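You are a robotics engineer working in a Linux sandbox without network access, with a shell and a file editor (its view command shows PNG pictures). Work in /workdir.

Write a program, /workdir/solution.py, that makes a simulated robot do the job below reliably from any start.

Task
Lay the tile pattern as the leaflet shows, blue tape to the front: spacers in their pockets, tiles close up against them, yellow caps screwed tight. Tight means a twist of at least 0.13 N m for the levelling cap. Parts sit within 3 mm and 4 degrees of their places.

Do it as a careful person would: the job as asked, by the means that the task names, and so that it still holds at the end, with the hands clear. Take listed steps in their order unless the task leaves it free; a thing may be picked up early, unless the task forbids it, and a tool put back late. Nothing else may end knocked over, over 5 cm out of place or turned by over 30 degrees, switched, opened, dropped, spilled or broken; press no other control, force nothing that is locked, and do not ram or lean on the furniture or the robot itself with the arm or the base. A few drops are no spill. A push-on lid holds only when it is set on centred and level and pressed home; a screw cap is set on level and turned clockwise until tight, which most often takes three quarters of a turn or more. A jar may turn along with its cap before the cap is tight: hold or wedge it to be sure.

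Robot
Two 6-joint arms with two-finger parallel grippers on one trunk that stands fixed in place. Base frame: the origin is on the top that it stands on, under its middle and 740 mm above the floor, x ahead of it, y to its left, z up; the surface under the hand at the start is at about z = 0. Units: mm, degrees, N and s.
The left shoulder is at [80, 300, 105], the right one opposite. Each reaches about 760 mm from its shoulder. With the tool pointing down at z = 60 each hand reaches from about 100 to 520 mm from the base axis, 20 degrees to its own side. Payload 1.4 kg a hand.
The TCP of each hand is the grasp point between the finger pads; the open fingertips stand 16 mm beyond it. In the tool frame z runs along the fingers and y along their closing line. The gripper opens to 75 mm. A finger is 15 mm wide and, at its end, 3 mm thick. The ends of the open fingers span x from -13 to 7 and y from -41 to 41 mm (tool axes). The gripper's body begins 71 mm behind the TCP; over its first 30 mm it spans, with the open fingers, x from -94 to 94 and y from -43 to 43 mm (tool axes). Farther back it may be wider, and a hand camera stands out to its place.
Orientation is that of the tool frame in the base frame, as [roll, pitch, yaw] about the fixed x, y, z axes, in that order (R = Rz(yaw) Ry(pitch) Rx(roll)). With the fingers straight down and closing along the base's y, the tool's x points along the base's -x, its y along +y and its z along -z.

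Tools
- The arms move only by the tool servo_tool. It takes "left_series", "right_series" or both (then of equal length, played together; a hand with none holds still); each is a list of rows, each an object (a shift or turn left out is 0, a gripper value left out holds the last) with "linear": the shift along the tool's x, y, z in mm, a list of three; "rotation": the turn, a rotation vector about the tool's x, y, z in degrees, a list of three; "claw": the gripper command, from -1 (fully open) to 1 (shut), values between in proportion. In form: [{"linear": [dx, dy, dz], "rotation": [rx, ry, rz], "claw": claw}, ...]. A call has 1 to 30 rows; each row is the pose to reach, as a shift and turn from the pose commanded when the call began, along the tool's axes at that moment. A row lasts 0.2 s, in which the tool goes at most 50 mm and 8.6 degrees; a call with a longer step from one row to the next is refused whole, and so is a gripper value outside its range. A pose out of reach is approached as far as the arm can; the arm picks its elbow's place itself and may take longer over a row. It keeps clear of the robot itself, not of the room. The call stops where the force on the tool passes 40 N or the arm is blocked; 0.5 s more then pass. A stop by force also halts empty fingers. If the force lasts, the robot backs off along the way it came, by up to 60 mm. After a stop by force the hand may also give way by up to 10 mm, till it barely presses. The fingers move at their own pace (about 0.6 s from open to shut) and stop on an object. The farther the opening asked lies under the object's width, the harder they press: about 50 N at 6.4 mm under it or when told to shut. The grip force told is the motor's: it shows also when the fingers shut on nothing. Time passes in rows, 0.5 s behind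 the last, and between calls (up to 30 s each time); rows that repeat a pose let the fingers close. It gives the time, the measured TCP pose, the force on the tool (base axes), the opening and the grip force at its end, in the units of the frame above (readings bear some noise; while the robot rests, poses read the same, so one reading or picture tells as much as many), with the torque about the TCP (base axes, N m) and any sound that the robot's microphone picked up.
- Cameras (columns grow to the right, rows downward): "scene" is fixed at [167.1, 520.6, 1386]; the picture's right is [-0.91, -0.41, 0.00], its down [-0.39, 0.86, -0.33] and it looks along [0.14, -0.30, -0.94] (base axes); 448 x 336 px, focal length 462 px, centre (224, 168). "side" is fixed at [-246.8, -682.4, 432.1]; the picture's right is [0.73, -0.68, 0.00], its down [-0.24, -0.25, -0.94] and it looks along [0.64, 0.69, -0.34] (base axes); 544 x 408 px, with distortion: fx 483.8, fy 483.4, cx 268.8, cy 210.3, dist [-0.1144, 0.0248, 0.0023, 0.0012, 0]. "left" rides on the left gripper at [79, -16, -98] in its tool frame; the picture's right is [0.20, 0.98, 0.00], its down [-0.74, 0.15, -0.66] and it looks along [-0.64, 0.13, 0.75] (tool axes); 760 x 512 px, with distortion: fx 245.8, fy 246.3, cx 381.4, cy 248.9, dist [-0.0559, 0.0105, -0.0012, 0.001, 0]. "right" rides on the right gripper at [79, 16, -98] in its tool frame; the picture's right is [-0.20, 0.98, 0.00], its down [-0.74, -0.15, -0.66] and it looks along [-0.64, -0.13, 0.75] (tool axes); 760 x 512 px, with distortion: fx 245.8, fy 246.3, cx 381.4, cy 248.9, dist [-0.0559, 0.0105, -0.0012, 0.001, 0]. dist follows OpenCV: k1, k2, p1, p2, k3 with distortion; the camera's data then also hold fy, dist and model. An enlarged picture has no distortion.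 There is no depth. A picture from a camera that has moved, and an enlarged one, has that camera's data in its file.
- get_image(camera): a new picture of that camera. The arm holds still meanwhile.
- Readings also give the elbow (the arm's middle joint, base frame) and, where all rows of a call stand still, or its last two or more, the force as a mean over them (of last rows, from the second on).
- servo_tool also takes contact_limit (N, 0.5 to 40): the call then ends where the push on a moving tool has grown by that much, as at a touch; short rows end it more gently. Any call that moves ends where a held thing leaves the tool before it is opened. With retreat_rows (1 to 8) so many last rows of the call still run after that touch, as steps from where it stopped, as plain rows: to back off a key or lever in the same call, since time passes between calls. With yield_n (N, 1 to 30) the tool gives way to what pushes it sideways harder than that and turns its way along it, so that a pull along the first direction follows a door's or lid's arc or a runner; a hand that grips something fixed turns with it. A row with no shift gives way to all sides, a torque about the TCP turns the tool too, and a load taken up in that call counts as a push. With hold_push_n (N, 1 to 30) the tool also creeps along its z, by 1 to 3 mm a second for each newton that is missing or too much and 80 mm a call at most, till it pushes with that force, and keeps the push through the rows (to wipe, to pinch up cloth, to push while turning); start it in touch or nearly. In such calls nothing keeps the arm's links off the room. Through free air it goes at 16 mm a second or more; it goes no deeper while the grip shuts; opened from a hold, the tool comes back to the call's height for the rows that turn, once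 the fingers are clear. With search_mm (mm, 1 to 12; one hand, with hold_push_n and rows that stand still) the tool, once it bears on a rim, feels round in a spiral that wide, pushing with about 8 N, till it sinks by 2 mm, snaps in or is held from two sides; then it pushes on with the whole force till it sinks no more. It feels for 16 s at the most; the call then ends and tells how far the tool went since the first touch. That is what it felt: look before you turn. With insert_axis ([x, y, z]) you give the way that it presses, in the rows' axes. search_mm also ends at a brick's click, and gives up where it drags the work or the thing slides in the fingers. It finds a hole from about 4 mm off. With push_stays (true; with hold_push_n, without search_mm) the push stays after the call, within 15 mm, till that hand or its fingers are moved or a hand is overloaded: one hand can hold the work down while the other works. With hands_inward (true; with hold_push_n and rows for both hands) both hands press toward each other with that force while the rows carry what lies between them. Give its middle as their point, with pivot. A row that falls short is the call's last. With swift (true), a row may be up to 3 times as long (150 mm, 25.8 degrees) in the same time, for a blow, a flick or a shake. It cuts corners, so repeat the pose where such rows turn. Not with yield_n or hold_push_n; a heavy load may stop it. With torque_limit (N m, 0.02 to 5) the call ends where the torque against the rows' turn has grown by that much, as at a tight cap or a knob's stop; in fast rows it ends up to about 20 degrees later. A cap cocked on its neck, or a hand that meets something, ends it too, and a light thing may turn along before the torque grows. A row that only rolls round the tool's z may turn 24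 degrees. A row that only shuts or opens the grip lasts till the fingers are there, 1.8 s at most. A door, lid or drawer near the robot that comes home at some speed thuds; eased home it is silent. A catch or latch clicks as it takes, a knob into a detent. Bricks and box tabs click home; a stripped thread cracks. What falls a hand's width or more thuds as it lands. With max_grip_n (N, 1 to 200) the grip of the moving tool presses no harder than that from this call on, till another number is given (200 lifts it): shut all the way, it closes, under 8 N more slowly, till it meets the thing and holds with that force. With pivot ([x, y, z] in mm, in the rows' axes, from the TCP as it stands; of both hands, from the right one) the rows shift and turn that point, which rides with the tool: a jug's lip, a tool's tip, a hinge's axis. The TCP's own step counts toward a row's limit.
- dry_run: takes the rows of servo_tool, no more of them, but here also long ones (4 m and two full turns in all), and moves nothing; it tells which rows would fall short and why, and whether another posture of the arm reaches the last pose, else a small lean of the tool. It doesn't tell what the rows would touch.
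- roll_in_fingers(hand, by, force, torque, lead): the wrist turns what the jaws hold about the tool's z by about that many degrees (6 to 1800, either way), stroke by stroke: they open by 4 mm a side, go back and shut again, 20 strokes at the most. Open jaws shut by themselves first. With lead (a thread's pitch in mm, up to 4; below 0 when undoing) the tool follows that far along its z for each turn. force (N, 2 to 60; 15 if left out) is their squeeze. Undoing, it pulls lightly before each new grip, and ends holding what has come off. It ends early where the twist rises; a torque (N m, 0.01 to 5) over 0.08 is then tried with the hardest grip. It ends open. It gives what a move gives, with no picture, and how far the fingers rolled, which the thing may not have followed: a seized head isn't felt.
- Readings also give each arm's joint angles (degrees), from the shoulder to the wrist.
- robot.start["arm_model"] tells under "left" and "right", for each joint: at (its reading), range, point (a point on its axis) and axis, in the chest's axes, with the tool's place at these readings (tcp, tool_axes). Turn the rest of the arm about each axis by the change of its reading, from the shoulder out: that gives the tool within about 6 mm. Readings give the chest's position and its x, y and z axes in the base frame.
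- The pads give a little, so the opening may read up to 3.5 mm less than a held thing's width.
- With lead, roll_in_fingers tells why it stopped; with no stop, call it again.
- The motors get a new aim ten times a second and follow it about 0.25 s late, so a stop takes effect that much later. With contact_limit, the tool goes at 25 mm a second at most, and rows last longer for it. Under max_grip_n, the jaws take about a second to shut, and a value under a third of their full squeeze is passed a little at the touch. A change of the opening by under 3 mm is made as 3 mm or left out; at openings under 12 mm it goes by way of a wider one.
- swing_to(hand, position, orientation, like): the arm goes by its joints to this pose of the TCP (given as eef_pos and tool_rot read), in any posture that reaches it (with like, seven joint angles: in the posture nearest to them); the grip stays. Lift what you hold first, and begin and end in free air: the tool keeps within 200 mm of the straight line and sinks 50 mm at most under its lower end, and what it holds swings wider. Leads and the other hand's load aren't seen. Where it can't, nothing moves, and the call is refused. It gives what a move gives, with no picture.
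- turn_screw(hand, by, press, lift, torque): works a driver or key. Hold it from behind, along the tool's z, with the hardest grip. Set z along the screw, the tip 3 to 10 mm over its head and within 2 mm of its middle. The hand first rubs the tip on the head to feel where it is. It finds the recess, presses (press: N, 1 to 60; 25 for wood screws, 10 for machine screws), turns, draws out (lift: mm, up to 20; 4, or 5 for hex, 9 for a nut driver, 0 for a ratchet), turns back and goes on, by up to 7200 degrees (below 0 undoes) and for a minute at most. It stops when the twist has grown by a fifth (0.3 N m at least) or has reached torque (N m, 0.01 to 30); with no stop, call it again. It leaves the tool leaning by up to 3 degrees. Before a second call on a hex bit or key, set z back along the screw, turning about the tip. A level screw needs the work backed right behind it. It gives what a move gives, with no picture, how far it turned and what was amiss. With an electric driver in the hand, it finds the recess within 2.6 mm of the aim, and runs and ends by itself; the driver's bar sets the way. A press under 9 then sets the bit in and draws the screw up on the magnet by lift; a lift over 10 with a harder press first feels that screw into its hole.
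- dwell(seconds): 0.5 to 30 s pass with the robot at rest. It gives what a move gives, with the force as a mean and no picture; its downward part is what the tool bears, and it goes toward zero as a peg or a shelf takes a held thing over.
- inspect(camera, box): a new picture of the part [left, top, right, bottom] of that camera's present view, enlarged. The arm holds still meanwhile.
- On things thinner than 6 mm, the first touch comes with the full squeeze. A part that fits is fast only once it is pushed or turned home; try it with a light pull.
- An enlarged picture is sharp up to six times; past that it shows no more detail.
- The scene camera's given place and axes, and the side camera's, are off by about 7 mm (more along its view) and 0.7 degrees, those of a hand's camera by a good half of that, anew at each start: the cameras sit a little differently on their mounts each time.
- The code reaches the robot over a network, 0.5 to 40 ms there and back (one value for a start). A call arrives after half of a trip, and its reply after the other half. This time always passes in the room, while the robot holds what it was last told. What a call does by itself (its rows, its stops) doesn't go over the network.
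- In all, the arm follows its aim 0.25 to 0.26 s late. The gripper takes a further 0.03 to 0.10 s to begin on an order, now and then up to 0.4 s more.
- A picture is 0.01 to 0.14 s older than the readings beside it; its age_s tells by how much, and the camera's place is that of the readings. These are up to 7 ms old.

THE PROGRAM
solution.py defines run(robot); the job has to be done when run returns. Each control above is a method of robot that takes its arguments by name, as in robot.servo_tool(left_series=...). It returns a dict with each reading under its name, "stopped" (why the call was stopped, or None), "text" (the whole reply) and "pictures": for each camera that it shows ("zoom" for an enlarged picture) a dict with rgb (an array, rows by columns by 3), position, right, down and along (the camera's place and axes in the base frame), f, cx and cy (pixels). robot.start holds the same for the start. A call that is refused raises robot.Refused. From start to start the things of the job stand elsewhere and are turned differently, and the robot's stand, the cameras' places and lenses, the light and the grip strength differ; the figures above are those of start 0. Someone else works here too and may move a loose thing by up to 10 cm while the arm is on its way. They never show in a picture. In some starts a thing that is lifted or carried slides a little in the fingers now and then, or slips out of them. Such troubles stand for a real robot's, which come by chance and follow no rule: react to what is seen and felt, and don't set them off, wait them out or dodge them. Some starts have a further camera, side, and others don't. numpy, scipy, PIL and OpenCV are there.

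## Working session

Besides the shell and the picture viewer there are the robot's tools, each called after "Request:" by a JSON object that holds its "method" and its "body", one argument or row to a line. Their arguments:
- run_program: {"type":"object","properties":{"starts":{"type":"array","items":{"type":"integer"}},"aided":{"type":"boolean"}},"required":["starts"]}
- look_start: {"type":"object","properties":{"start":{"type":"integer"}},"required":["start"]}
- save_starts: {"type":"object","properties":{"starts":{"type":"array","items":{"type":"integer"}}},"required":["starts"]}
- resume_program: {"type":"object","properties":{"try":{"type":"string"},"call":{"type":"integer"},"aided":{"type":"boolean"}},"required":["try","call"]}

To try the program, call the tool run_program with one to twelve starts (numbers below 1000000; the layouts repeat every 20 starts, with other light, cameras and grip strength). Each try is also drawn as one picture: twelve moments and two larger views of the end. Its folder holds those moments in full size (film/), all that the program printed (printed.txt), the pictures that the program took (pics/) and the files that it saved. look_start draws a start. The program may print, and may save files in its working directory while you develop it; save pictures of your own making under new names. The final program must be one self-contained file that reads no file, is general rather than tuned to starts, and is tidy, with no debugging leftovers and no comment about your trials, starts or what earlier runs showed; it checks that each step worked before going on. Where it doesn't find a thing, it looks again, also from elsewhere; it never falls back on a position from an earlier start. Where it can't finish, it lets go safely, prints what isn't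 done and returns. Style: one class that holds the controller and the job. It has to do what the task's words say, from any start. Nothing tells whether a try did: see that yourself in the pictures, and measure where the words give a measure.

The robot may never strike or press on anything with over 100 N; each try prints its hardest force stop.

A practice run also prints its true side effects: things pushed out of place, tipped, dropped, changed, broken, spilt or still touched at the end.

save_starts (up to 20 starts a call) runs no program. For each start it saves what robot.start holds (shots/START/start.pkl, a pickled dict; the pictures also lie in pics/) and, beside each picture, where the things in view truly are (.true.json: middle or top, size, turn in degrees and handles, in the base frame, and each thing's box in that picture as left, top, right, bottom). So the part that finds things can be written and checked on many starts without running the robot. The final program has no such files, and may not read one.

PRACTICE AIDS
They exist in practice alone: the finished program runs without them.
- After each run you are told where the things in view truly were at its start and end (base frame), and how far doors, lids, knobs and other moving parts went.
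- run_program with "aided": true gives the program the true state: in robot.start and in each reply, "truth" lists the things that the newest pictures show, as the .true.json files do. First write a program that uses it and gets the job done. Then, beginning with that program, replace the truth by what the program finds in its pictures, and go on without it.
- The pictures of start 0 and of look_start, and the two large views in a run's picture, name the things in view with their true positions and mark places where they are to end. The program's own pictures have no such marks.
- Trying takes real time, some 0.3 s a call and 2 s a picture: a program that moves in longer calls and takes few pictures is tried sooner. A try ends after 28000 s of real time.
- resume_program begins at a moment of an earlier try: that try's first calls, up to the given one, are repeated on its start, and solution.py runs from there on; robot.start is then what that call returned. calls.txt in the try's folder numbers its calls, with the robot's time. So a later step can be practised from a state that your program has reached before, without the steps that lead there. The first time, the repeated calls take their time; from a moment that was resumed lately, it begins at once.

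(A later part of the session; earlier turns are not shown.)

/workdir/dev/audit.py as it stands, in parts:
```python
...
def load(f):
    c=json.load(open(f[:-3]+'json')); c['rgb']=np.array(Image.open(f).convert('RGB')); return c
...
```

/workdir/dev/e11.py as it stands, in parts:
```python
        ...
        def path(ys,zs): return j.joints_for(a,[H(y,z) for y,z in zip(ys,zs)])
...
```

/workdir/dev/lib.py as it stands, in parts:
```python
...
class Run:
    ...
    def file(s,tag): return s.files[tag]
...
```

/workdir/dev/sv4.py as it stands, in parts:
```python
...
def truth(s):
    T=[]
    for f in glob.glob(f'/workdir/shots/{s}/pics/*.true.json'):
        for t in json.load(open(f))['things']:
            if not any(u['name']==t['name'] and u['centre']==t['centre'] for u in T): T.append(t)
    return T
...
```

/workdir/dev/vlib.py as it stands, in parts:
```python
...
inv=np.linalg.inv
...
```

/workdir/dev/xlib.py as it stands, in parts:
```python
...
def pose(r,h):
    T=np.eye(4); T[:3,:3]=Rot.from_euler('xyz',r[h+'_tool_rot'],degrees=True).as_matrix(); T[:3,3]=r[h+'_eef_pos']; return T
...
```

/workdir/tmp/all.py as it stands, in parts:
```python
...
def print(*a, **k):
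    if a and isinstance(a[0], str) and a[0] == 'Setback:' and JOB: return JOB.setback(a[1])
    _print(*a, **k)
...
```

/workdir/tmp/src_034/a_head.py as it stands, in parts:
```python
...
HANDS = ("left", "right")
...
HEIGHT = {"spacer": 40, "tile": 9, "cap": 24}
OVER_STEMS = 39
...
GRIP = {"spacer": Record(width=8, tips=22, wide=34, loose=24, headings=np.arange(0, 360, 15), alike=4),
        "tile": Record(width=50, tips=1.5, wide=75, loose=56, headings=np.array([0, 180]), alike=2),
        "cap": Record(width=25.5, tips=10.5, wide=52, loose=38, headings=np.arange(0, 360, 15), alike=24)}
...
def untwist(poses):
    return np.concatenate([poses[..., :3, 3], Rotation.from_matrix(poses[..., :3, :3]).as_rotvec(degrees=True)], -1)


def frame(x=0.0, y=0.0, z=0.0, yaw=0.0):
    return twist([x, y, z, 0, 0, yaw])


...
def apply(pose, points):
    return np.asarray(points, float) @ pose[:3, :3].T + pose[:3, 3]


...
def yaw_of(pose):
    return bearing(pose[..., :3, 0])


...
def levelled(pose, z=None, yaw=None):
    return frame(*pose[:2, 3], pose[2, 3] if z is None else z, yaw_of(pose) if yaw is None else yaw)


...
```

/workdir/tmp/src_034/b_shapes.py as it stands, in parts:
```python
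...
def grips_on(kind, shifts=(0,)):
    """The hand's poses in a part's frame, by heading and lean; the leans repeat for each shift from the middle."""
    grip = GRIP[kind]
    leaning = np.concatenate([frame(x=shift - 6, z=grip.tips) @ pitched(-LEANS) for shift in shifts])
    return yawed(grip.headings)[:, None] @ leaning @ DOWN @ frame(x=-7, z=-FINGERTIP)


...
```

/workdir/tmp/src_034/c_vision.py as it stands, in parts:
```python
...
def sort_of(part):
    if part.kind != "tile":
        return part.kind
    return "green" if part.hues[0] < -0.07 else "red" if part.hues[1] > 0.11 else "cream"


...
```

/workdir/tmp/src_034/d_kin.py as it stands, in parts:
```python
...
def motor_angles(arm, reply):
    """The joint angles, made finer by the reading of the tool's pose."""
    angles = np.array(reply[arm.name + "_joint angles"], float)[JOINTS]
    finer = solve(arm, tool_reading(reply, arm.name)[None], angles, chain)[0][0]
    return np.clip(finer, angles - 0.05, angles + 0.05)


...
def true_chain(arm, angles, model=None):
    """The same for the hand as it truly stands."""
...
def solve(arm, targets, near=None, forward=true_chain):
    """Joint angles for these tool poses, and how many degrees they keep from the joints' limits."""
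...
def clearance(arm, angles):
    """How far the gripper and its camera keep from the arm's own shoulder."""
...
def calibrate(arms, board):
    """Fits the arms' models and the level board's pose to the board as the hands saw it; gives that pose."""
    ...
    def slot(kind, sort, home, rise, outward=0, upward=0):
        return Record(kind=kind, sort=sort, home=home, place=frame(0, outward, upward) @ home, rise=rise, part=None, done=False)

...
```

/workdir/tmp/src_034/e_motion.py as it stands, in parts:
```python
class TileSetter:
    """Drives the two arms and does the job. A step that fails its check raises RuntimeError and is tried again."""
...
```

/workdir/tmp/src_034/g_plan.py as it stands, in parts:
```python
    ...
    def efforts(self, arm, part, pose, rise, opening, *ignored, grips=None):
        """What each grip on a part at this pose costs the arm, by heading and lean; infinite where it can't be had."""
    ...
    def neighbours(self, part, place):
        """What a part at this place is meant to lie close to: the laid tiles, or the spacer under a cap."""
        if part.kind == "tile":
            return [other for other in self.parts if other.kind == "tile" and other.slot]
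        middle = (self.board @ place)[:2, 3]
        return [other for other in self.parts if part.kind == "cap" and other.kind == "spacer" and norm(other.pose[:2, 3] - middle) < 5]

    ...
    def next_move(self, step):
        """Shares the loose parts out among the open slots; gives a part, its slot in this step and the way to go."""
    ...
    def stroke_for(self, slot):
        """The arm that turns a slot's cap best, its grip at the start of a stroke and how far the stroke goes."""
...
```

```bash
cd /workdir; cat runs/035_start402/printed.txt runs/035_start602/printed.txt runs/035_start609/printed.txt runs/035_start618/printed.txt | grep -v '^$\|\^\^\|System\|Gave'; grep -n "cost [2-9][0-9]" runs/035_start*/notes.txt runs/032*/notes.txt runs/029*/notes.txt | grep bring | cut -c1-150; cat tmp/mv.py | head -30
```

```text
[64 127s] SETBACK the spacer is not where it was
[68 132s] strays after 1 zooms | spacer 303.9 -335.7 15.4 yaw 1 tilt 0
[123 233s] SETBACK the board is not where it was
[136 266s] SETBACK the hand is held up
[273 509s] SETBACK the hand is held up
[120 227s] SETBACK the hand is held up
   STOP 131 stopped in row 28 (right hand): the held thing left the tool; the commanded pose is now the measured one
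[131 254s] SETBACK stopped in row 28 (right hand): the held thing left the tool; the commanded pose is now th
[267 511s] strays after 1 zooms | spacer 391.7 88.2 41.5 yaw 36 tilt 107
[267 511s] stand up spacer 391.7 88.2 41.5 tilt 107 dir -50 left h 0 cost 140 lean 0, 48 left 58 at 301.4 59.5 74.3
[285 551s] strays after 1 zooms | spacer 309.3 52.6 42.2 yaw -15 tilt 106
[285 551s] stand up spacer 309.3 52.6 42.2 tilt 106 dir -105 right h 1 cost 102 lean 32, 48 left 27 at 305.1 -10.9 74.7
[297 584s] strays after 1 zooms | spacer 306.8 -16.4 28.7 yaw 22 tilt 0
runs/035_start402/notes.txt:40:[115 218s] bring spacer 410.6 -291.2 right cost 35 lean 20 to -52.0 27.0 -4.0 
runs/035_start402/notes.txt:44:[127 246s] bring spacer 411.6 -292.3 right cost 39 lean 20 to -52.0 27.0 -4.0 
runs/035_start402/notes.txt:73:[182 348s] bring red 384.1 436.1 left cost 21 lean 20 to 104.0 0.0 0.0 
runs/035_start602/notes.txt:38:[116 215s] bring spacer 410.4 -291.0 right cost 32 lean 20 to -52.0 27.0 -4.0 
runs/035_start602/notes.txt:56:[152 277s] bring red 384.8 425.6 left cost 21 lean 20 to 104.0 0.0 0.0 
runs/035_start618/notes.txt:37:[108 202s] bring spacer 508.9 -295.5 right cost 32 lean 20 to -52.0 27.0 -4.0 
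runs/035_start618/notes.txt:42:[124 236s] bring spacer 512.5 -294.9 right cost 39 lean 20 to -52.0 27.0 -4.0 
runs/032_start402/notes.txt:64:[162 300s] bring red 387.7 428.2 left cost 21 lean 20 to 104.0 0.0 0.0 
runs/032_start402/notes.txt:251:[701 1281s] bring cap 428.4 -370.0 right cost 21 lean 20 to -52.0 -27.0 19.1 
runs/032_start403/notes.txt:138:[347 671s] bring red 418.3 120.1 left cost 57 lean 0 to 0.0 59.0 0.0 
runs/032_start403/notes.txt:266:[717 1370s] bring cap 238.9 -307.0 right cost 22 lean 16 to 52.0 27.0 19.1 
runs/032_start408/notes.txt:39:[108 213s] bring spacer 288.4 -262.4 right cost 25 lean 20 to -52.0 27.0 -4.0 
runs/032_start408/notes.txt:228:[593 1144s] bring cap 388.1 -317.7 right cost 23 lean 20 to -52.0 -27.0 19.1 
runs/032_start512/notes.txt:37:[103 206s] bring spacer 286.1 -261.0 right cost 21 lean 20 to 52.0 27.0 -4.0 
runs/032_start512/notes.txt:216:[576 1106s] bring cap 287.7 -322.7 right cost 37 lean 20 to 52.0 27.0 19.1 
runs/032_start515/notes.txt:46:[125 251s] bring spacer 424.5 -254.0 right cost 34 lean 20 to -52.0 -27.0 -4.0 
runs/032_start516/notes.txt:245:[667 1243s] bring cap 334.3 -367.7 right cost 21 lean 16 to 52.0 -27.0 19.1 
runs/032_start522/notes.txt:38:[115 219s] bring spacer 410.5 -290.6 right cost 33 lean 20 to -52.0 27.0 -4.0 
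runs/032_start522/notes.txt:57:[162 302s] bring red 385.7 426.8 left cost 21 lean 20 to 104.0 0.0 0.0 
runs/032_start522/notes.txt:71:[189 357s] bring cream 445.0 315.2 left cost 21 lean 8 to 0.0 0.0 0.0 
runs/032_start522/notes.txt:111:[302 573s] bring cream 490.6 -213.5 right cost 20 lean 0 to 104.0 59.0 0.0 
runs/032_start522/notes.txt:197:[547 1176s] bring green 286.2 -213.1 right cost 24 lean 4 to 0.0 -59.0 0.0 
runs/032_start522/notes.txt:289:[852 1748s] bring cap 428.0 -370.4 right cost 21 lean 20 to -52.0 -27.0 19.1 
runs/032_start538/notes.txt:253:[687 1342s] bring cap 436.1 -358.2 right cost 23 lean 20 to -52.0 -27.0 19.1 
runs/029_start17/notes.txt:105:[261 516s] bring cream 409.7 197.5 left cost 29 lean 16 to 0.0 0.0 0.0 
runs/029_start17/notes.txt:127:[309 616s] bring red 344.6 182.6 left cost 20 lean 16 to 0.0 59.0 0.0 
runs/029_start18/notes.txt:99:[305 771s] bring red 361.2 311.6 left cost 50 lean 16 to 104.0 0.0 0.0 
runs/029_start18/notes.txt:145:[450 1189s] bring cream 493.8 -197.4 right cost 40 lean 12 to 104.0 -59.0 0.0 
runs/029_start18/notes.txt:150:[458 1226s] bring green 284.5 -206.2 right cost 33 lean 8 to 0.0 -59.0 0.0 
runs/029_start19/notes.txt:160:[404 777s] bring cap 441.9 -317.6 right cost 21 lean 16 to -52.0 27.0 19.1 
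runs/029_start2/notes.txt:86:[290 566s] bring red 386.8 425.6 left cost 21 lean 20 to 104.0 0.0 0.0 
runs/029_start2/notes.txt:122:[395 769s] bring cream 492.7 -214.7 right cost 20 lean 0 to 104.0 59.0 0.0 
runs/029_start2/notes.txt:127:[413 814s] bring cream 490.9 -218.5 right cost 24 lean 0 to 104.0 59.0 0.0 
runs/029_start2/notes.txt:133:[425 839s] bring cream 488.0 -220.3 right cost 36 lean 0 to 104.0 59.0 0.0 
runs/029_start2/notes.txt:138:[439 882s] bring cream 488.9 -220.6 right cost 39 lean 0 to 104.0 59.0 0.0 
runs/029_start2/notes.txt:143:[453 910s] bring cream 484.7 -220.0 right cost 51 lean 0 to 104.0 59.0 0.0 
runs/029_start2/notes.txt:148:[470 955s] bring cream 481.0 -224.4 right cost 56 lean 0 to 104.0 59.0 0.0 
runs/029_start4/notes.txt:47:[136 275s] bring spacer 378.2 -103.8 left cost 22 lean 16 to -52.0 27.0 -4.0 
runs/029_start4/notes.txt:51:[148 303s] bring spacer 367.5 -104.6 left cost 23 lean 16 to -52.0 27.0 -4.0 
runs/029_start4/notes.txt:54:[156 324s] bring spacer 367.4 -104.6 right cost 25 lean 20 to -52.0 27.0 -4.0 
runs/029_start4/notes.txt:172:[441 894s] bring cap 308.9 -162.8 left cost 23 lean 20 to -52.0 27.0 19.1 
runs/029_start8/notes.txt:43:[151 276s] bring spacer 288.7 -262.7 right cost 23 lean 20 to -52.0 27.0 -4.0 
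runs/029_start8/notes.txt:49:[160 291s] bring spacer 300.0 -255.7 right cost 27 lean 20 to -52.0 27.0 -4.0 
runs/029_start8/notes.txt:79:[263 476s] bring green 309.9 198.7 left cost 29 lean 0 to -104.0 0.0 0.0 
runs/029_start8/notes.txt:84:[274 492s] bring green 308.3 195.8 left cost 45 lean 4 to -104.0 0.0 0.0 
runs/029_start8/notes.txt:131:[493 964s] bring green 334.7 184.9 left cost 25 lean 4 to -104.0 59.0 0.0 
runs/029_start8/notes.txt:183:[700 1320s] bring red 214.7 479.5 left cost 29 lean 0 to -104.0 -59.0 0.0 
runs/029_start8/notes.txt:222:[789 1529s] bring cap 256.4 -283.7 right cost 25 lean 16 to -52.0 -27.0 19.1 
import sys; sys.path.insert(0,'/workdir/dev')
from lib import *
np.set_printoptions(precision=1,suppress=True,linewidth=200)
rows=[]
for d in sorted(glob.glob('runs/03[25]_*')):
    r=Run(d); st=r.D['start']; nom={}
    for h in HANDS: nom[h]=inv(tool_reading(st,h))@camera_pose(json.load(open(f'{d}/pics/000_{h}.json')))
    last=None; fol=None
    for e in r.log:
        if e['kind']=='call': last=e
        if e['kind']=='follow': fol=e
        if e['kind']=='view' and last:
            h=e['arm']['name']; c=json.load(open(r.file(e['tag'])[:-3]+'json'))
            P=tool_reading(last['r'],h); Q=camera_pose(c)@inv(nom[h])
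            rows.append((norm(Q[:3,3]-P[:3,3]),d[5:],e['tag'][0],e['tag'][0]-last['n'],Q[:3,3]-P[:3,3],e['arm']['motors'],fol['by'],fol['rows']))
a=np.array([x[0] for x in rows]); print(len(a),np.percentile(a,[50,90,97,99,100]))
for x in sorted(rows,key=lambda x:-x[0])[:22]: print('%.1f'%x[0],*x[1:])
el=np.array([x[5][2] for x in rows])
for lo,hi in((0,25),(25,30),(30,35),(35,40),(40,50),(50,70),(70,180)):
    m=(el>=lo)&(el<hi); print(lo,hi,m.sum(),np.percentile(a[m],[50,90,100]) if m.any() else '')
```

```bash
cd /workdir; cat > tmp/sw.py <<'E'
import sys; sys.path.insert(0,'/workdir/dev')
from lib import *
np.set_printoptions(precision=1,suppress=True,linewidth=220)
r=Run(sys.argv[1]); a,b=int(sys.argv[2]),int(sys.argv[3]); h=sys.argv[4]; kind=sys.argv[5]
T={n:(t['things'] if isinstance(t,dict) else t) for n,s,t in pickle.load(open(r.d+'/truth.pkl','rb'))}
arm=r.arm(h); calls={e['n']:e for e in r.log if e['kind']=='call'}; fol={e['n']:e for e in r.log if e['kind']=='follow'}
for n in range(a,b+1):
    th=[t['centre'] for t in T.get(n,[]) if kind in t['name'] and t['centre'][2]>42]
    if n in calls:
        R=calls[n]['r']; q=motor_angles(arm,R); H=true_chain(arm,q[None])[0][0]
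        print(n,'t %.1f'%R['t'],'q',q,'goal',fol[n]['goal'] if n in fol else '','tip',apply(H,[0,0,16]),'truth',th,'F',np.array(R[h+'_ft_force']),R['text'][:0],len((calls[n]['k'].get(h+'_series') or [])))
    else:
        tag=[t for t in r.views if t[0]==n]
        if tag:
            c=json.load(open(r.file(tag[0])[:-3]+'json')); print(n,'pic',np.array(c['position']),'truth',th)
E
python3 tmp/sw.py 035_start402 119 142 right spacer; python3 tmp/sw.py 035_start602 119 145 right spacer
```

```text
119 t 226.7 q [  0.1  11.4 109.3  46.2  81.9 -29. ] goal [  0.3  11.1 109.5  46.5  82.1 -28.9] tip [ 413.6 -291.9   38.1] truth [] F [0.3 0.  1.7]  5
120 t 227.6 q [  0.1  11.6 109.3  46.3  81.8 -29. ] goal  tip [ 413.5 -291.9   37.3] truth [] F [ 0.2 -0.3  0.5]  1
121 t 232.7 q [48.2 59.5 25.8 78.5 91.  -1.5] goal [48.1 59.4 26.5 78.1 90.9 -1.7] tip [417.8  96.7  59.2] truth [[406.0, 106.0, 80.0]] F [-1.  -1.5 -0.3]  23
122 pic [322.6  13.  147.2] truth [[406.0, 106.0, 80.0]]
123 pic [322.7  13.1 147.3] truth [[406.0, 106.0, 80.0]]
124 t 241.7 q [  0.2  11.3 106.8  49.6  81.8 -28.8] goal [  0.2  10.8 106.8  49.5  81.9 -29. ] tip [ 412.8 -290.5   49. ] truth [[393.0, -293.0, 44.0]] F [0.9 1.7 0.6]  22
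125 t 243.0 q [  0.3  11.4 109.5  46.2  82.  -28.7] goal [  0.2  11.6 109.2  46.4  81.9 -28.9] tip [ 412.8 -290.7   37.3] truth [] F [1.1 0.2 2.5]  4
126 t 243.9 q [  0.3  11.7 109.4  46.3  82.  -28.8] goal  tip [ 412.6 -291.1   36.1] truth [] F [ 0.1 -0.1  0.1]  1
127 t 245.5 q [ -0.2   9.9 101.7  55.6  82.  -29.2] goal [  0.1   9.9 102.   55.4  81.9 -29. ] tip [ 413.7 -293.9   78.3] truth [] F [-0.1  1.2 -0.3]  5
128 t 250.1 q [  4.5  14.6  95.3  67.8 108.7  62.6] goal [  4.5  14.6  95.1  68.1 108.7  62.7] tip [ 412.  -293.    77.7] truth [] F [ 1.5 -0.9  0.7]  20
129 pic [ 354.  -188.1  155.5] truth []
130 t 252.8 q [  4.8  16.  102.5  59.4 108.8  62.9] goal [  4.9  16.  102.5  59.3 108.8  63.1] tip [ 411.9 -291.4   39.2] truth [] F [1.7 0.1 1.6]  8
131 t 253.7 q [  4.6  16.1 102.6  59.2 108.5  62.6] goal  tip [ 411.2 -291.8   38.3] truth [] F [-0.2  0.3  0.4]  1
132 t 260.4 q [48.3 58.2 28.2 77.  91.2 -1.8] goal [48.2 59.4 26.3 78.7 91.1 -2. ] tip [417.6  96.7  58.8] truth [[397.0, 96.0, 57.0]] F [2.7 4.  1.1]  30
133 pic [322.   11.8 146.5] truth [[397.0, 96.0, 56.0]]
134 pic [321.8  11.7 146.2] truth [[396.0, 95.0, 54.0]]
135 t 264.5 q [47.6 60.3 25.3 79.1 90.7 -2. ] goal [47.8 60.5 26.6 78.8 91.1 -1.7] tip [420.2  91.   52.6] truth [[397.0, 87.0, 47.0]] F [-0.6 -0.3  0.2]  6
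136 t 266.1 q [47.7 59.4 26.  78.1 91.  -2.1] goal [47.8 60.5 26.6 78.8 91.1 -1.7] tip [422.3  93.5  58.5] truth [[395.0, 84.0, 45.0]] F [0.4 1.5 1.5]  5
137 t 272.4 q [  4.7  15.9 100.   63.  108.8  62.8] goal [  4.7  15.4 100.2  62.3 108.5  62.7] tip [ 409.  -292.5   50.5] truth [[389.0, -294.0, 44.0]] F [-0.3  0.4  1.1]  29
138 t 273.7 q [  5.   16.4 102.1  60.2 108.8  63. ] goal [  4.8  16.  102.6  59.3 108.5  62.7] tip [ 409.8 -290.7   38.4] truth [] F [0.4 0.1 2.7]  4
139 t 274.7 q [  5.   16.4 102.8  59.5 108.8  63. ] goal  tip [ 409.4 -290.7   35.8] truth [] F [ 0.2 -0.1  1.5]  1
140 t 276.0 q [  4.6  15.   95.   68.4 108.8  62.6] goal [  4.7  14.6  95.2  68.1 108.5  62.6] tip [ 410.8 -292.4   77.2] truth [] F [-0.8  0.3 -0.7]  4
141 t 281.5 q [  3.   28.9  76.8  79.8  90.7 -12.8] goal [  2.9  28.6  77.   79.6  90.6 -12.8] tip [ 412.1 -290.3   75. ] truth [] F [2.9 0.8 1.1]  18
142 pic [ 323.  -298.4  197.5] truth []
119 t 223.0 q [  0.1  11.6 109.2  46.8  81.6 -29.1] goal [  0.2  11.2 109.5  46.5  81.6 -29.1] tip [ 411.9 -291.8   39.5] truth [] F [0.1 0.1 0.5]  8
120 t 223.9 q [  0.   11.7 109.5  46.3  81.5 -29.1] goal  tip [ 412.4 -292.2   38.1] truth [] F [0.5 0.8 0.1]  1
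121 t 229.1 q [48.2 58.  29.1 76.  90.7 -1.4] goal [48.  57.6 30.2 76.1 90.5 -1.8] tip [416.9  98.5  59.6] truth [[399.0, 98.0, 59.0]] F [1.2 1.5 2. ]  23
122 pic [323.9  12.4 145.1] truth [[399.0, 97.0, 58.0]]
123 pic [323.8  12.4 145. ] truth [[398.0, 96.0, 56.0]]
124 t 232.2 q [48.  57.7 31.6 75.6 91.  -2.3] goal [48.  58.  31.2 75.8 90.9 -2.4] tip [415.   91.9  49.7] truth [[395.0, 89.0, 46.0]] F [-1.   0.1  0.2]  6
125 t 233.7 q [48.2 55.5 36.4 72.5 90.9 -2.2] goal [48.  56.6 36.5 71.9 90.9 -2.3] tip [412.8  92.5  47.7] truth [[396.0, 89.0, 45.0]] F [-1.3 -1.3  2.1]  5
126 t 234.8 q [48.1 54.1 38.4 71.5 90.9 -2.2] goal [48.1 54.6 38.  71.6 90.9 -2.2] tip [413.1  91.   51. ] truth [[396.0, 89.0, 48.0]] F [-3.7 -4.9 -1. ]  2
127 t 236.5 q [48.  55.5 36.4 72.2 91.  -2.4] goal [48.  57.  35.8 72.2 90.9 -2.4] tip [416.   91.7  47.9] truth [[398.0, 89.0, 45.0]] F [-4.8 -5.3  0.4]  5
128 t 237.4 q [48.2 55.6 35.8 73.5 90.7 -2.6] goal [48.1 55.4 36.3 72.3 90.8 -2.4] tip [411.7  90.7  49.6] truth [[395.0, 88.0, 46.0]] F [-3.4 -3.1 -1.7]  2
129 pic [321.1   5.8 139. ] truth [[395.0, 88.0, 46.0]]
130 pic [321.2   5.7 139.1] truth [[395.0, 88.0, 46.0]]
131 t 240.5 q [48.2 56.4 35.5 72.4 90.6 -2.3] goal [48.1 56.6 36.3 71.6 90.8 -2.3] tip [414.4  95.2  44.3] truth [] F [0.7 0.1 0. ]  5
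132 t 241.4 q [48.2 55.9 36.8 71.5 90.6 -2.3] goal  tip [414.1  94.8  42.9] truth [] F [ 0.1  0.4 -0.3]  1
133 t 242.9 q [47.7 53.8 31.6 77.8 90.5 -2.6] goal [48.  55.2 29.4 79.8 90.8 -2.4] tip [410.8  85.6  82.7] truth [] F [ 0.3  0.1 -0.7]  5
134 pic [318.3  -1.5 168.2] truth []
135 pic [318.1  -1.6 168.2] truth []
136 t 249.1 q [-24.6   5.5  94.5  85.6  90.2  -4.5] goal [-24.7   6.1  94.   85.6  90.4  -4.9] tip [ 284.9 -403.3  134.9] truth [] F [-0.6  0.3 -0.2]  19
137 t 253.2 q [-24.6   5.4  94.6  85.6  90.2  -4.5] goal [-5.4 38.8 66.8 79.5 89.7 84.9] tip [ 284.9 -403.3  135. ] truth [] F [ 0.1  0.7 -0.5]  0
138 pic [500.6 218.6 165.9] truth []
139 t 256.0 q [-24.6   5.4  94.6  85.6  90.2  -4.5] goal [-5.2 38.6 73.7 71.8 89.6 85.2] tip [ 284.9 -403.4  135. ] truth [] F [-0.3  0.2 -0.2]  0
140 t 257.5 q [-24.6   5.4  94.5  85.6  90.2  -4.5] goal [-5.2 38.6 73.7 71.8 89.6 85.2] tip [ 284.8 -403.4  135. ] truth [] F [-0.6 -0.3 -0.5]  0
141 t 259.1 q [-24.6   5.4  94.5  85.7  90.2  -4.5] goal  tip [ 284.8 -403.4  135. ] truth [] F [ 0.7 -0.8 -0.3]  0
142 t 265.7 q [-24.6   5.4  94.5  85.7  90.2  -4.5] goal  tip [ 284.9 -403.5  135.3] truth [] F [1.4 0.7 0.3]  0
143 t 268.5 q [-24.6   5.5  94.5  85.7  90.2  -4.5] goal [ 31.   25.4  83.7  74.9  89.5 -58.9] tip [ 285.  -403.5  135.3] truth [] F [ 0.5 -0.7 -0.4]  0
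144 pic [365.3 229.4 180. ] truth []
145 pic [365.3 229.4 180.1] truth []
```

```bash
cd /workdir; cat > tmp/cal.py <<'E'
import sys; sys.path.insert(0,'/workdir/dev')
from lib import *
np.set_printoptions(precision=1,suppress=True,linewidth=220)
rows=[]
for d in sorted(glob.glob('runs/0[23]*')):
    if not os.path.exists(d+'/log.pkl') or int(d[5:8])<20: continue
    D=pickle.load(open(d+'/log.pkl','rb')); arms=[Record(**a) for a in D['arms'].values()]
    if not all(a.sightings for a in arms): continue
    B=calibrate(arms,levelled(D['board']))
    for a in arms:
        H=true_chain(a,np.array([s.angles for s in a.sightings]))[0]; e=untwist(inv(B)@H@a.camera@np.array([s.board for s in a.sightings]))
        rows+=[np.r_[s.angles,norm(x[:3]),norm(x[3:])] for s,x in zip(a.sightings,e)]
R=np.array(rows); print(len(R))
for lo,hi in ((0,26),(26,29),(29,32),(32,35),(35,40),(40,50),(50,70),(70,180)):
    m=(R[:,2]>=lo)&(R[:,2]<hi)
    if m.any(): print(lo,hi,m.sum(),np.percentile(R[m,6],[50,90,100]),np.percentile(R[m,7],[50,90,100]))
E
python3 tmp/cal.py; ls shots | tr '\n' ' '; ls runs/008_*/log.pkl | wc -l
```

```text
654
35 40 3 [0.4 0.4 0.4] [0.  0.1 0.1]
40 50 23 [0.5 0.8 0.8] [0.1 0.2 0.2]
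50 70 264 [0.5 0.8 1.3] [0.1 0.2 0.4]
70 180 364 [0.4 0.6 1. ] [0.1 0.2 0.3]
0 1 10 11 12 13 14 15 16 17 18 19 2 3 4 5 6 7 8 9 8
```

```bash
cd /workdir; cat > dev/plan2.py <<'E'
import sys,glob,json,pickle,time
exec(''.join(open(f).read() for f in sorted(glob.glob('/workdir/src/[a-y]_*.py'))))
np.set_printoptions(precision=1,suppress=True,linewidth=200)
models=[pickle.load(open(f,'rb'))['arms'] for f in sorted(glob.glob('/workdir/runs/03[25]_*/log.pkl'))]
def fake(s,k):
    st=pickle.load(open(f'/workdir/shots/{s}/start.pkl','rb')); j=TileSetter(Record(start=st))
    for h in HANDS: j.arms[h].model=models[k%len(models)][h]['model']; j.arms[h].camera=models[k%len(models)][h]['camera']
    T=json.load(open(glob.glob(f'/workdir/shots/{s}/pics/*scene.true.json')[0])); T=T if isinstance(T,list) else T.get('things')
    b=[t for t in T if 'board' in t['name']][0]; j.board=frame(*b['centre'][:2],26,b['yaw']); j.level=26
    def mk(kind,P,h=0): j.parts.append(Record(kind=kind,pose=P,hues=np.array([h,h]),slot=None,in_hand=None,clarity=1,stray=False,sides=[]))
    g=lambda k:[frame(*t['centre'][:2],t['foot_top_z'][0]+2,t['yaw']) for t in T if k in t['name']]
    L=sorted(g('tile'),key=lambda P:P[1,3]); cx,cy=np.median([P[0,3] for P in L]),np.median([P[1,3] for P in L[:3]])+255
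    for i,cs in enumerate(('GCC','GRG','RRC')):
        for P,c in zip(sorted(L[3*i:3*i+3],key=lambda P:P[0,3]),cs): mk('tile',P,{'G':-.2,'R':.2,'C':0}[c])
    for P in g('spacer'): mk('spacer',P)
    for P in (g('cap')+[frame(cx+40,cy-412,14),frame(cx+120,cy-412,14),frame(cx+120,cy-330,14)])[:4]: mk('cap',P)
    return j
def el(arm,*H): return solve(arm,np.array(H))[0][:,2].min()
if __name__=='__main__':
  for s in map(int,sys.argv[2:]):
    j=fake(s,s+int(sys.argv[1])); out=[]; t=time.time(); relays=0
    for step in j.steps:
        n=0
        while any(x.part is None for x in step) and n<10:
            n+=1
            try: p,slot,r=j.next_move(step)
            except RuntimeError as e: out.append('FAIL '+str(e)); break
            a=r.arm; G=p.pose@r.grip; S=j.board@r.place@r.grip
            e0=el(a,G,frame(z=HEIGHT[p.kind]-GRIP[p.kind].tips+22)@G); e1=el(a,S,frame(z=(OVER_STEMS if p.kind=='tile' else r.rise)+5)@S)
            j.active=a; p.pose=j.board@r.place; x=''; relays+=not slot
            if slot:
                p.slot,slot.part=slot,p; p.pose=j.board@slot.home
                if p.kind=='cap':
                    k=j.stroke_for(slot); e2=el(k.arm,*[frame(z=z)@p.pose@frame(yaw=-w)@k.grip for w in range(0,k.sweep+1,15) for z in(0,10)]); j.active=k.arm
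                    if e2<40 or k.sweep<90: x='[%s e%.0f sw%d]'%(k.arm.name[0],e2,k.sweep)
            if min(e0,e1)<40 or r.cost>24 or x or not slot and p.kind!='tile': out.append('%s%s%d%s(%.0f,%.0f)%s'%(sort_of(p)[0] if p.kind!='cap' else 'k',a.name[0].upper(),r.cost,'' if slot else '*',e0,e1,x))
        out.append('|')
    print(s,j.board[:2,3],int(yaw_of(j.board)),' '.join(out),'relays',relays,'%.0fs'%(time.time()-t),flush=True)
E
export OMP_NUM_THREADS=1 OPENBLAS_NUM_THREADS=1; python3 dev/plan2.py 0 0 1 2 3 4 5 6 7 8 9 > tmp/pa.txt & python3 dev/plan2.py 0 10 11 12 13 14 15 16 17 18 19 > tmp/pb.txt; wait; cat tmp/pa.txt tmp/pb.txt; cat tmp/pa.txt tmp/pb.txt > tmp/plan_old.txt
```

```text
0 [370.  40.] -89 sR15(112,40) | | | | kR33(70,30) | relays 0 6s
1 [344. -53.] 85 | | gL18(127,33) | gL16(65,32) | | relays 1 6s
2 [370.  40.] -89 | | | | kR27(72,35) | relays 0 6s
3 [357. 119.] -89 sR3*(52,73) sR1*(101,64) | | cR15(100,39) | gL11(35,105) | kR3*(136,64) kR1*(110,63) | relays 4 24s
4 [320.  90.] -89 sR23(127,38) | | | | kR4*(133,96) | relays 1 12s
5 [370.  40.] -89 | | | | kR29(98,33) | relays 0 7s
6 [370.  40.] -89 sR14(64,40) | | | | kR32(70,31) | relays 0 6s
7 [370.  40.] -89 | | rL7(120,39) | | kR34(99,31) | relays 0 7s
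8 [320.  90.] -89 sR27(110,34) | | | | kR7*(132,95) | relays 1 12s
9 [320. -60.] -89 | | rL15(118,36) | | | relays 1 6s
10 [370. -10.] -89 | rL43(107,26) | rL16(126,32) | | | relays 0 6s
11 [296.  46.] -6 | | | | | relays 0 7s
12 [298. 108.] -3 | cR24(116,52) | | cR18(82,32) | kR35(133,29) | relays 0 9s
13 [289. -45.] 9 | | | | | relays 0 5s
14 [370.  40.] -89 | | | | kR28(98,34) | relays 0 6s
15 [370.  90.] -89 sR3*(106,92) sR21(121,40) | | cR12(98,36) | gR9(120,38) | kR1*(124,85) kR1*(107,70) | relays 3 17s
16 [340.  33.] 96 | | cR15(102,40) | rL16(103,25) | | relays 0 6s
17 [320. -60.] -89 | | rL15(136,35) | FAIL no tile can be brought to its place | | relays 1 7s
18 [370.  40.] -89 | | | | kR29(98,34) | relays 0 7s
19 [320.  40.] -89 | | gL24(21,96) | FAIL no tile can be brought to its place | | relays 0 9s
```

```bash
cd /workdir; python3 - <<'E'
import json,glob
for s in (17,19,16,10):
    T=json.load(open(glob.glob(f'/workdir/shots/{s}/pics/*scene.true.json')[0])); T=T if isinstance(T,list) else T.get('things')
    print(s,[(t['name'][:12],[int(x) for x in t['centre'][:2]]) for t in T if 'tile' in t['name']])
E
grep -h "bring\|SETB" runs/029_start17/notes.txt | cut -c1-100 | sed -n 1,30p; grep -h "bring\|SETB" runs/029_start19/notes.txt | cut -c1-100 | sed -n 5,15p; cat dev/ed.py
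```

```text
17 [('glazed tile', [320, 325]), ('glazed tile', [215, 195]), ('glazed tile', [320, -315]), ('glazed tile', [425, 195]), ('glazed tile', [425, -315]), ('glazed tile', [215, 325]), ('glazed tile', [215, -315]), ('glazed tile', [320, 195]), ('glazed tile', [425, 325])]
19 [('glazed tile', [320, 425]), ('glazed tile', [215, 295]), ('glazed tile', [320, -215]), ('glazed tile', [425, 295]), ('glazed tile', [425, -215]), ('glazed tile', [215, 425]), ('glazed tile', [215, -215]), ('glazed tile', [320, 295]), ('glazed tile', [425, 425])]
16 [('glazed tile', [370, 425]), ('glazed tile', [265, 295]), ('glazed tile', [370, -215]), ('glazed tile', [475, 295]), ('glazed tile', [475, -215]), ('glazed tile', [265, 425]), ('glazed tile', [265, -215]), ('glazed tile', [370, 295]), ('glazed tile', [475, 425])]
10 [('glazed tile', [370, 375]), ('glazed tile', [265, 245]), ('glazed tile', [370, -265]), ('glazed tile', [475, 245]), ('glazed tile', [475, -265]), ('glazed tile', [265, 375]), ('glazed tile', [265, -265]), ('glazed tile', [370, 245]), ('glazed tile', [475, 375])]
[58 111s] bring spacer 351.2 -423.9 right cost 1 lean 0 to -52.0 -27.0 -4.0 
[60 116s] SETBACK the spacer is not where it was
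[64 121s] bring spacer 303.6 -447.9 right cost 5 lean 0 to 52.0 27.0 -4.0 
[71 136s] SETBACK the held thing left the tool (test)
[75 137s] bring spacer 427.3 -429.4 right cost 9 lean 0 to -52.0 -27.0 -4.0 
[91 165s] bring spacer 271.2 -419.9 right cost 1 lean 0 to -52.0 27.0 -4.0 
[98 183s] SETBACK the held thing left the tool (test)
[136 274s] bring spacer 257.1 -26.0 left cost 7 lean 0 to -52.0 27.0 -4.0 
[150 298s] bring spacer 266.7 45.5 right cost 3 lean 0 to 52.0 27.0 -4.0 
[158 320s] SETBACK the held thing left the tool (test)
[161 323s] bring spacer 311.9 -70.4 right cost 5 lean 0 to 52.0 27.0 -4.0 
[175 348s] bring spacer 191.8 -415.6 right cost 1 lean 0 to 52.0 -27.0 -4.0 
[182 366s] SETBACK the held thing left the tool (test)
[185 370s] bring spacer 281.5 -184.4 right cost 5 lean 0 to 52.0 -27.0 -4.0 
[200 395s] bring red 350.8 322.6 left cost 3 lean 0 to -90.0 -80.0 0.0 RELAY
[215 426s] bring red 252.8 17.8 right cost 3 lean 0 to 104.0 0.0 0.0 
[231 456s] bring green 459.0 193.7 left cost 5 lean 0 to -104.0 0.0 0.0 
[250 493s] bring cream 456.2 326.2 left cost 17 lean 16 to 0.0 0.0 0.0 
[258 513s] SETBACK the held thing left the tool (test)
[261 516s] bring cream 409.7 197.5 left cost 29 lean 16 to 0.0 0.0 0.0 
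[276 546s] bring cream 418.7 -333.2 right cost 3 lean 0 to 104.0 59.0 0.0 
[292 584s] bring green 246.9 191.9 left cost 7 lean 4 to -104.0 59.0 0.0 
[309 616s] bring red 344.6 182.6 left cost 20 lean 16 to 0.0 59.0 0.0 
[317 631s] SETBACK the held thing left the tool (test)
[321 640s] bring red 391.0 -36.5 right cost 11 lean 0 to 0.0 59.0 0.0 
[338 678s] bring cream 315.7 -328.6 right cost 1 lean 0 to 104.0 -59.0 0.0 
[353 708s] bring red 246.6 323.6 left cost 3 lean 0 to -104.0 -59.0 0.0 
[369 740s] bring green 211.3 -323.2 right cost 3 lean 0 to 0.0 -59.0 0.0 
[375 757s] SETBACK stopped in row 5 (right hand): the held thing left the tool; the commanded pose i
[378 762s] bring green 210.9 -322.1 right cost 11 lean 0 to 0.0 -59.0 0.0 
[154 285s] bring spacer 445.3 -309.9 right cost 2 lean 0 to -52.0 -27.0 -4.0 
[169 314s] bring green 218.5 299.0 left cost 5 lean 0 to -104.0 0.0 0.0 
[187 350s] bring red 323.4 429.6 left cost 9 lean 8 to 104.0 0.0 0.0 
[203 381s] bring cream 424.7 432.1 left cost 1 lean 0 to 0.0 0.0 0.0 
[221 415s] bring green 427.1 303.3 left cost 1 lean 0 to -104.0 59.0 0.0 
[238 448s] bring cream 431.4 -214.7 right cost 3 lean 0 to 104.0 59.0 0.0 
[254 481s] bring red 215.4 429.8 left cost 3 lean 0 to 0.0 59.0 0.0 
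[270 513s] bring red 325.2 299.0 left cost 1 lean 0 to -104.0 -59.0 0.0 
[286 546s] bring cream 327.2 -214.8 right cost 3 lean 0 to 104.0 -59.0 0.0 
[294 570s] SETBACK the held thing left the tool (test)
[297 571s] bring cream 259.9 -111.5 right cost 5 lean 0 to 104.0 -59.0 0.0 
def sub(f,a,b,n=1):
    f='/workdir/'+f; s=open(f).read()
    if s.count(a)!=n: print('!! NOT APPLIED',f,s.count(a),a[:80]); return
    open(f,'w').write(s.replace(a,b))
```

```bash
cd /workdir; cat > tmp/pf.py <<'E'
import sys; sys.argv=['x']+sys.argv[1:]; sys.path.insert(0,'/workdir/dev')
from plan2 import *
s=int(sys.argv[1]); j=fake(s,s+int(sys.argv[2]))
for step in j.steps[:4]:
    while any(x.part is None for x in step):
        loose=[p for p in j.parts if not p.slot and p.kind=='tile']
        try: p,slot,r=j.next_move(step)
        except RuntimeError as e:
            j.parts+=[p for p in loose if not any(p is q for q in j.parts)]
            for p in loose:
                print(sort_of(p),p.pose[:3,3],yaw_of(p.pose),[(h,j.efforts(a,p,p.pose,0,75).min(1)) for h,a in j.arms.items()])
                for sl in step:
                    if not sl.part: print('  slot',sl.sort,sl.place[:2,3],[(h,j.efforts(a,p,j.board@sl.place,13,56,*j.neighbours(p,sl.place)).min(1)) for h,a in j.arms.items()])
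            sys.exit()
        print(sort_of(p),p.pose[:2,3],r.arm.name,'%.0f'%r.cost,r.place[:2,3],'' if slot else 'RELAY')
        j.active=r.arm; p.pose=j.board@r.place
        if slot: p.slot,slot.part=slot,p; p.pose=j.board@slot.home
E
python3 tmp/pf.py 19 0 | tail -14; python3 tmp/pf.py 17 0 | tail -14
```

```text
spacer [ 440. -310.] right 3 [ 52. -27.] 
spacer [ 280. -310.] right 4 [-52. -27.] 
spacer [ 200. -310.] right 10 [52. 27.] 
spacer [ 360. -310.] right 17 [-52.  27.] 
green [425. 295.] left 3 [-104.    0.] 
red [320. 295.] left 13 [104.   0.] 
cream [425. 425.] left 1 [0. 0.] 
cream [ 320. -215.] right 3 [104.  59.] 
red [215. 425.] left 3 [ 0. 59.] 
green [ 215. -215.] left 25 [-104.   59.] 
red [320. 425.] left 1 [-104.  -59.] 
cream [ 425. -215.] right 3 [104. -59.] 
green [215. 295.  20.] -89.99999999999999 [('left', array([inf, inf])), ('right', array([inf, inf]))]
  slot green [  0. -59.] [('left', array([0.6, inf])), ('right', array([inf, 0.6]))]
spacer [ 280. -410.] right 1 [-52.  27.] 
spacer [ 360. -410.] right 1 [ 52. -27.] 
spacer [ 440. -410.] right 1 [52. 27.] 
red [320. 195.] left 3 [-90. -80.] RELAY
red [240.  30.] right 3 [104.   0.] 
green [215. 195.] left 3 [-104.    0.] 
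cream [425. 325.] left 9 [0. 0.] 
green [425. 195.] left 1 [-104.   59.] 
cream [ 320. -315.] right 3 [104.  59.] 
red [215. 325.] left 15 [ 0. 59.] 
red [320. 325.] left 1 [-104.  -59.] 
cream [ 425. -315.] right 3 [104. -59.] 
green [ 215. -315.   20.] -89.99999999999999 [('left', array([inf, inf])), ('right', array([inf, inf]))]
  slot green [  0. -59.] [('left', array([0.6, inf])), ('right', array([inf, 0.6]))]
```

```bash
cd /workdir; cat > tmp/pf2.py <<'E'
import sys; sys.path.insert(0,'/workdir/dev')
from plan2 import *
for s,xy,h in ((19,(215,295),'left'),(17,(215,-315),'right')):
  for k in range(len(models)):
    j=fake(s,k); a=j.arms[h]; p=min((p for p in j.parts if p.kind=='tile'),key=lambda p:norm(p.pose[:2,3]-xy))
    H=(p.pose@grips_on('tile')); c=j.efforts(a,p,p.pose,0,75)
    out=''
    for hd in (0,1):
        q,room=solve(a,H[hd][[0,2,5]]); out+=' | room %s spare %s q0 %s'%(room.round(),clearance(a,q).round(),q[0].round())
    print(s,k,c.min().round(),out)
E
python3 tmp/pf2.py; python3 - <<'E'
import pickle,numpy as np
st=pickle.load(open('/workdir/shots/19/start.pkl','rb')); print(np.array(st['arm_model']['left']['range']).round())
import json,glob
T=json.load(open(glob.glob('/workdir/shots/19/pics/*scene.true.json')[0])); T=T if isinstance(T,list) else T.get('things')
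print([t for t in T if 'tile' in t['name']][1]); print([t for t in T if 'board' in t['name']])
E
```

```text
19 0 inf  | room [25. 24. 20.] spare [-6. -7. -6.] q0 [ 18. -21. 143.  63.  89. -72.] | room [24. 23. 18.] spare [-5. -6. -7.] q0 [-14. -23. 144.  64.  89.  75.]
19 1 5.0  | room [29. 27. 20.] spare [10.  9.  8.] q0 [ 18. -22. 144.  59.  91. -74.] | room [28. 27. 20.] spare [6. 7. 7.] q0 [-14. -22. 143.  60.  91.  74.]
19 2 5.0  | room [27. 26. 15.] spare [11. 11. 11.] q0 [ 17. -21. 142.  61.  88. -79.] | room [28. 27. 23.] spare [4. 3. 3.] q0 [-14. -22. 144.  60.  89.  70.]
19 3 1.0  | room [30. 29. 18.] spare [15. 15. 14.] q0 [ 18. -22. 144.  58.  91. -76.] | room [29. 28. 22.] spare [10. 10. 11.] q0 [-14. -21. 143.  59.  91.  72.]
19 4 1.0  | room [29. 28. 22.] spare [12. 13. 14.] q0 [ 19. -21. 143.  59.  88. -72.] | room [29. 28. 18.] spare [15. 15. 13.] q0 [-13. -22. 143.  59.  88.  75.]
19 5 1.0  | room [32. 31. 21.] spare [22. 23. 24.] q0 [ 19. -21. 143.  56.  88. -73.] | room [31. 30. 20.] spare [23. 23. 22.] q0 [-15. -22. 144.  56.  87.  74.]
19 6 inf  | room [24. 23. 20.] spare [-7. -8. -7.] q0 [ 18. -22. 143.  64.  89. -72.] | room [24. 23. 17.] spare [-5. -7. -7.] q0 [-13. -23. 144.  64.  89.  76.]
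19 7 1.0  | room [30. 29. 20.] spare [23. 22. 20.] q0 [ 22. -21. 142.  58.  92. -74.] | room [30. 28. 19.] spare [16. 17. 19.] q0 [ -9. -23. 143.  58.  92.  75.]
19 8 inf  | room [24. 23. 20.] spare [-8. -9. -8.] q0 [ 18. -22. 143.  64.  89. -72.] | room [24. 23. 18.] spare [-6. -8. -9.] q0 [-13. -23. 144.  64.  89.  76.]
19 9 2.0  | room [30. 29. 22.] spare [13. 13. 11.] q0 [ 18. -22. 144.  58.  91. -73.] | room [29. 28. 18.] spare [11. 12. 13.] q0 [-14. -22. 143.  59.  91.  76.]
19 10 inf  | room [25. 24. 21.] spare [-6. -6. -6.] q0 [ 18. -21. 143.  63.  89. -72.] | room [25. 23. 17.] spare [-4. -6. -6.] q0 [-14. -22. 144.  63.  89.  76.]
19 11 1.0  | room [31. 31. 22.] spare [19. 20. 21.] q0 [ 17. -23. 144.  56.  88. -72.] | room [31. 30. 17.] spare [23. 23. 22.] q0 [-15. -22. 144.  56.  88.  77.]
19 12 1.0  | room [30. 29. 20.] spare [23. 22. 20.] q0 [ 21. -21. 142.  58.  92. -74.] | room [30. 28. 20.] spare [16. 17. 19.] q0 [-10. -22. 143.  58.  92.  74.]
17 0 inf  | room [24. 24. 21.] spare [ -9. -11. -11.] q0 [-21. -20. 142.  64.  90.  64.] | room [24. 22. 10.] spare [-2. -3. -3.] q0 [ 11. -22. 144.  64.  91. -84.]
17 1 11.0  | room [27. 27. 24.] spare [5. 4. 4.] q0 [-22. -20. 143.  61.  90.  71.] | room [26. 25. 16.] spare [1. 0. 1.] q0 [ 10. -22. 144.  62.  90. -77.]
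17 2 7.0  | room [28. 27. 24.] spare [9. 7. 4.] q0 [-23. -20. 143.  60.  86.  71.] | room [26. 25. 16.] spare [-0.  1.  4.] q0 [  9. -22. 143.  62.  86. -78.]
17 3 5.0  | room [28. 27. 21.] spare [11. 10.  9.] q0 [-21. -19. 142.  60.  89.  74.] | room [27. 25. 18.] spare [1. 1. 2.] q0 [  9. -22. 144.  61.  88. -75.]
17 4 inf  | room [26. 26. 23.] spare [-3. -5. -7.] q0 [-22. -20. 143.  62.  88.  68.] | room [25. 24. 13.] spare [-7. -6. -5.] q0 [  9. -23. 145.  63.  88. -81.]
17 5 4.0  | room [29. 29. 26.] spare [11. 11. 10.] q0 [-23. -20. 143.  59.  88.  69.] | room [28. 27. 15.] spare [ 9.  9. 10.] q0 [  9. -22. 144.  60.  89. -79.]
17 6 inf  | room [24. 23. 21.] spare [-10. -13. -12.] q0 [-21. -20. 142.  64.  90.  64.] | room [24. 22. 10.] spare [-3. -5. -5.] q0 [ 11. -23. 144.  64.  90. -84.]
17 7 inf  | room [24. 24. 21.] spare [-13. -14. -15.] q0 [-22. -21. 143.  64.  89.  67.] | room [23. 22. 13.] spare [-10. -11. -10.] q0 [  9. -22. 144.  65.  89. -81.]
17 8 inf  | room [24. 23. 21.] spare [-10. -13. -12.] q0 [-21. -20. 142.  64.  90.  64.] | room [24. 22. 10.] spare [-3. -4. -5.] q0 [ 11. -22. 144.  64.  90. -84.]
17 9 1.0  | room [30. 29. 26.] spare [18. 17. 15.] q0 [-21. -20. 142.  58.  88.  67.] | room [29. 27. 12.] spare [18. 19. 20.] q0 [ 11. -23. 143.  59.  88. -81.]
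17 10 inf  | room [25. 24. 21.] spare [-11. -13. -13.] q0 [-21. -20. 143.  63.  90.  64.] | room [24. 22. 10.] spare [-3. -5. -5.] q0 [ 11. -22. 144.  64.  90. -84.]
17 11 1.0  | room [31. 30. 22.] spare [23. 24. 24.] q0 [-22. -22. 142.  57.  90.  73.] | room [30. 28. 18.] spare [17. 18. 18.] q0 [ 10. -23. 143.  58.  90. -75.]
17 12 inf  | room [24. 24. 21.] spare [-12. -14. -15.] q0 [-22. -21. 143.  64.  89.  68.] | room [24. 22. 12.] spare [-10. -11. -10.] q0 [  9. -23. 144.  64.  89. -81.]
[[-148.  173.]
 [ -88.  118.]
 [   0.    0.]
 [   2.  175.]
 [ -88.   88.]
 [   2.  178.]
 [-118.  118.]]
{'name': 'glazed tile', 'centre': [215.0, 295.0, 23.0], 'size': [100.0, 50.0, 9.0], 'yaw': -90.0, 'tilt': 0, 'foot_top_z': [18.0, 27.0], 'box': [216, 238, 235, 262]}
[{'name': 'backer board', 'centre': [320.0, 40.0, 23.0], 'size': [336.0, 230.0, 22.0], 'yaw': -90.0, 'tilt': 0, 'foot_top_z': [12.0, 34.0], 'box': [172, 117, 256, 218]}]
```

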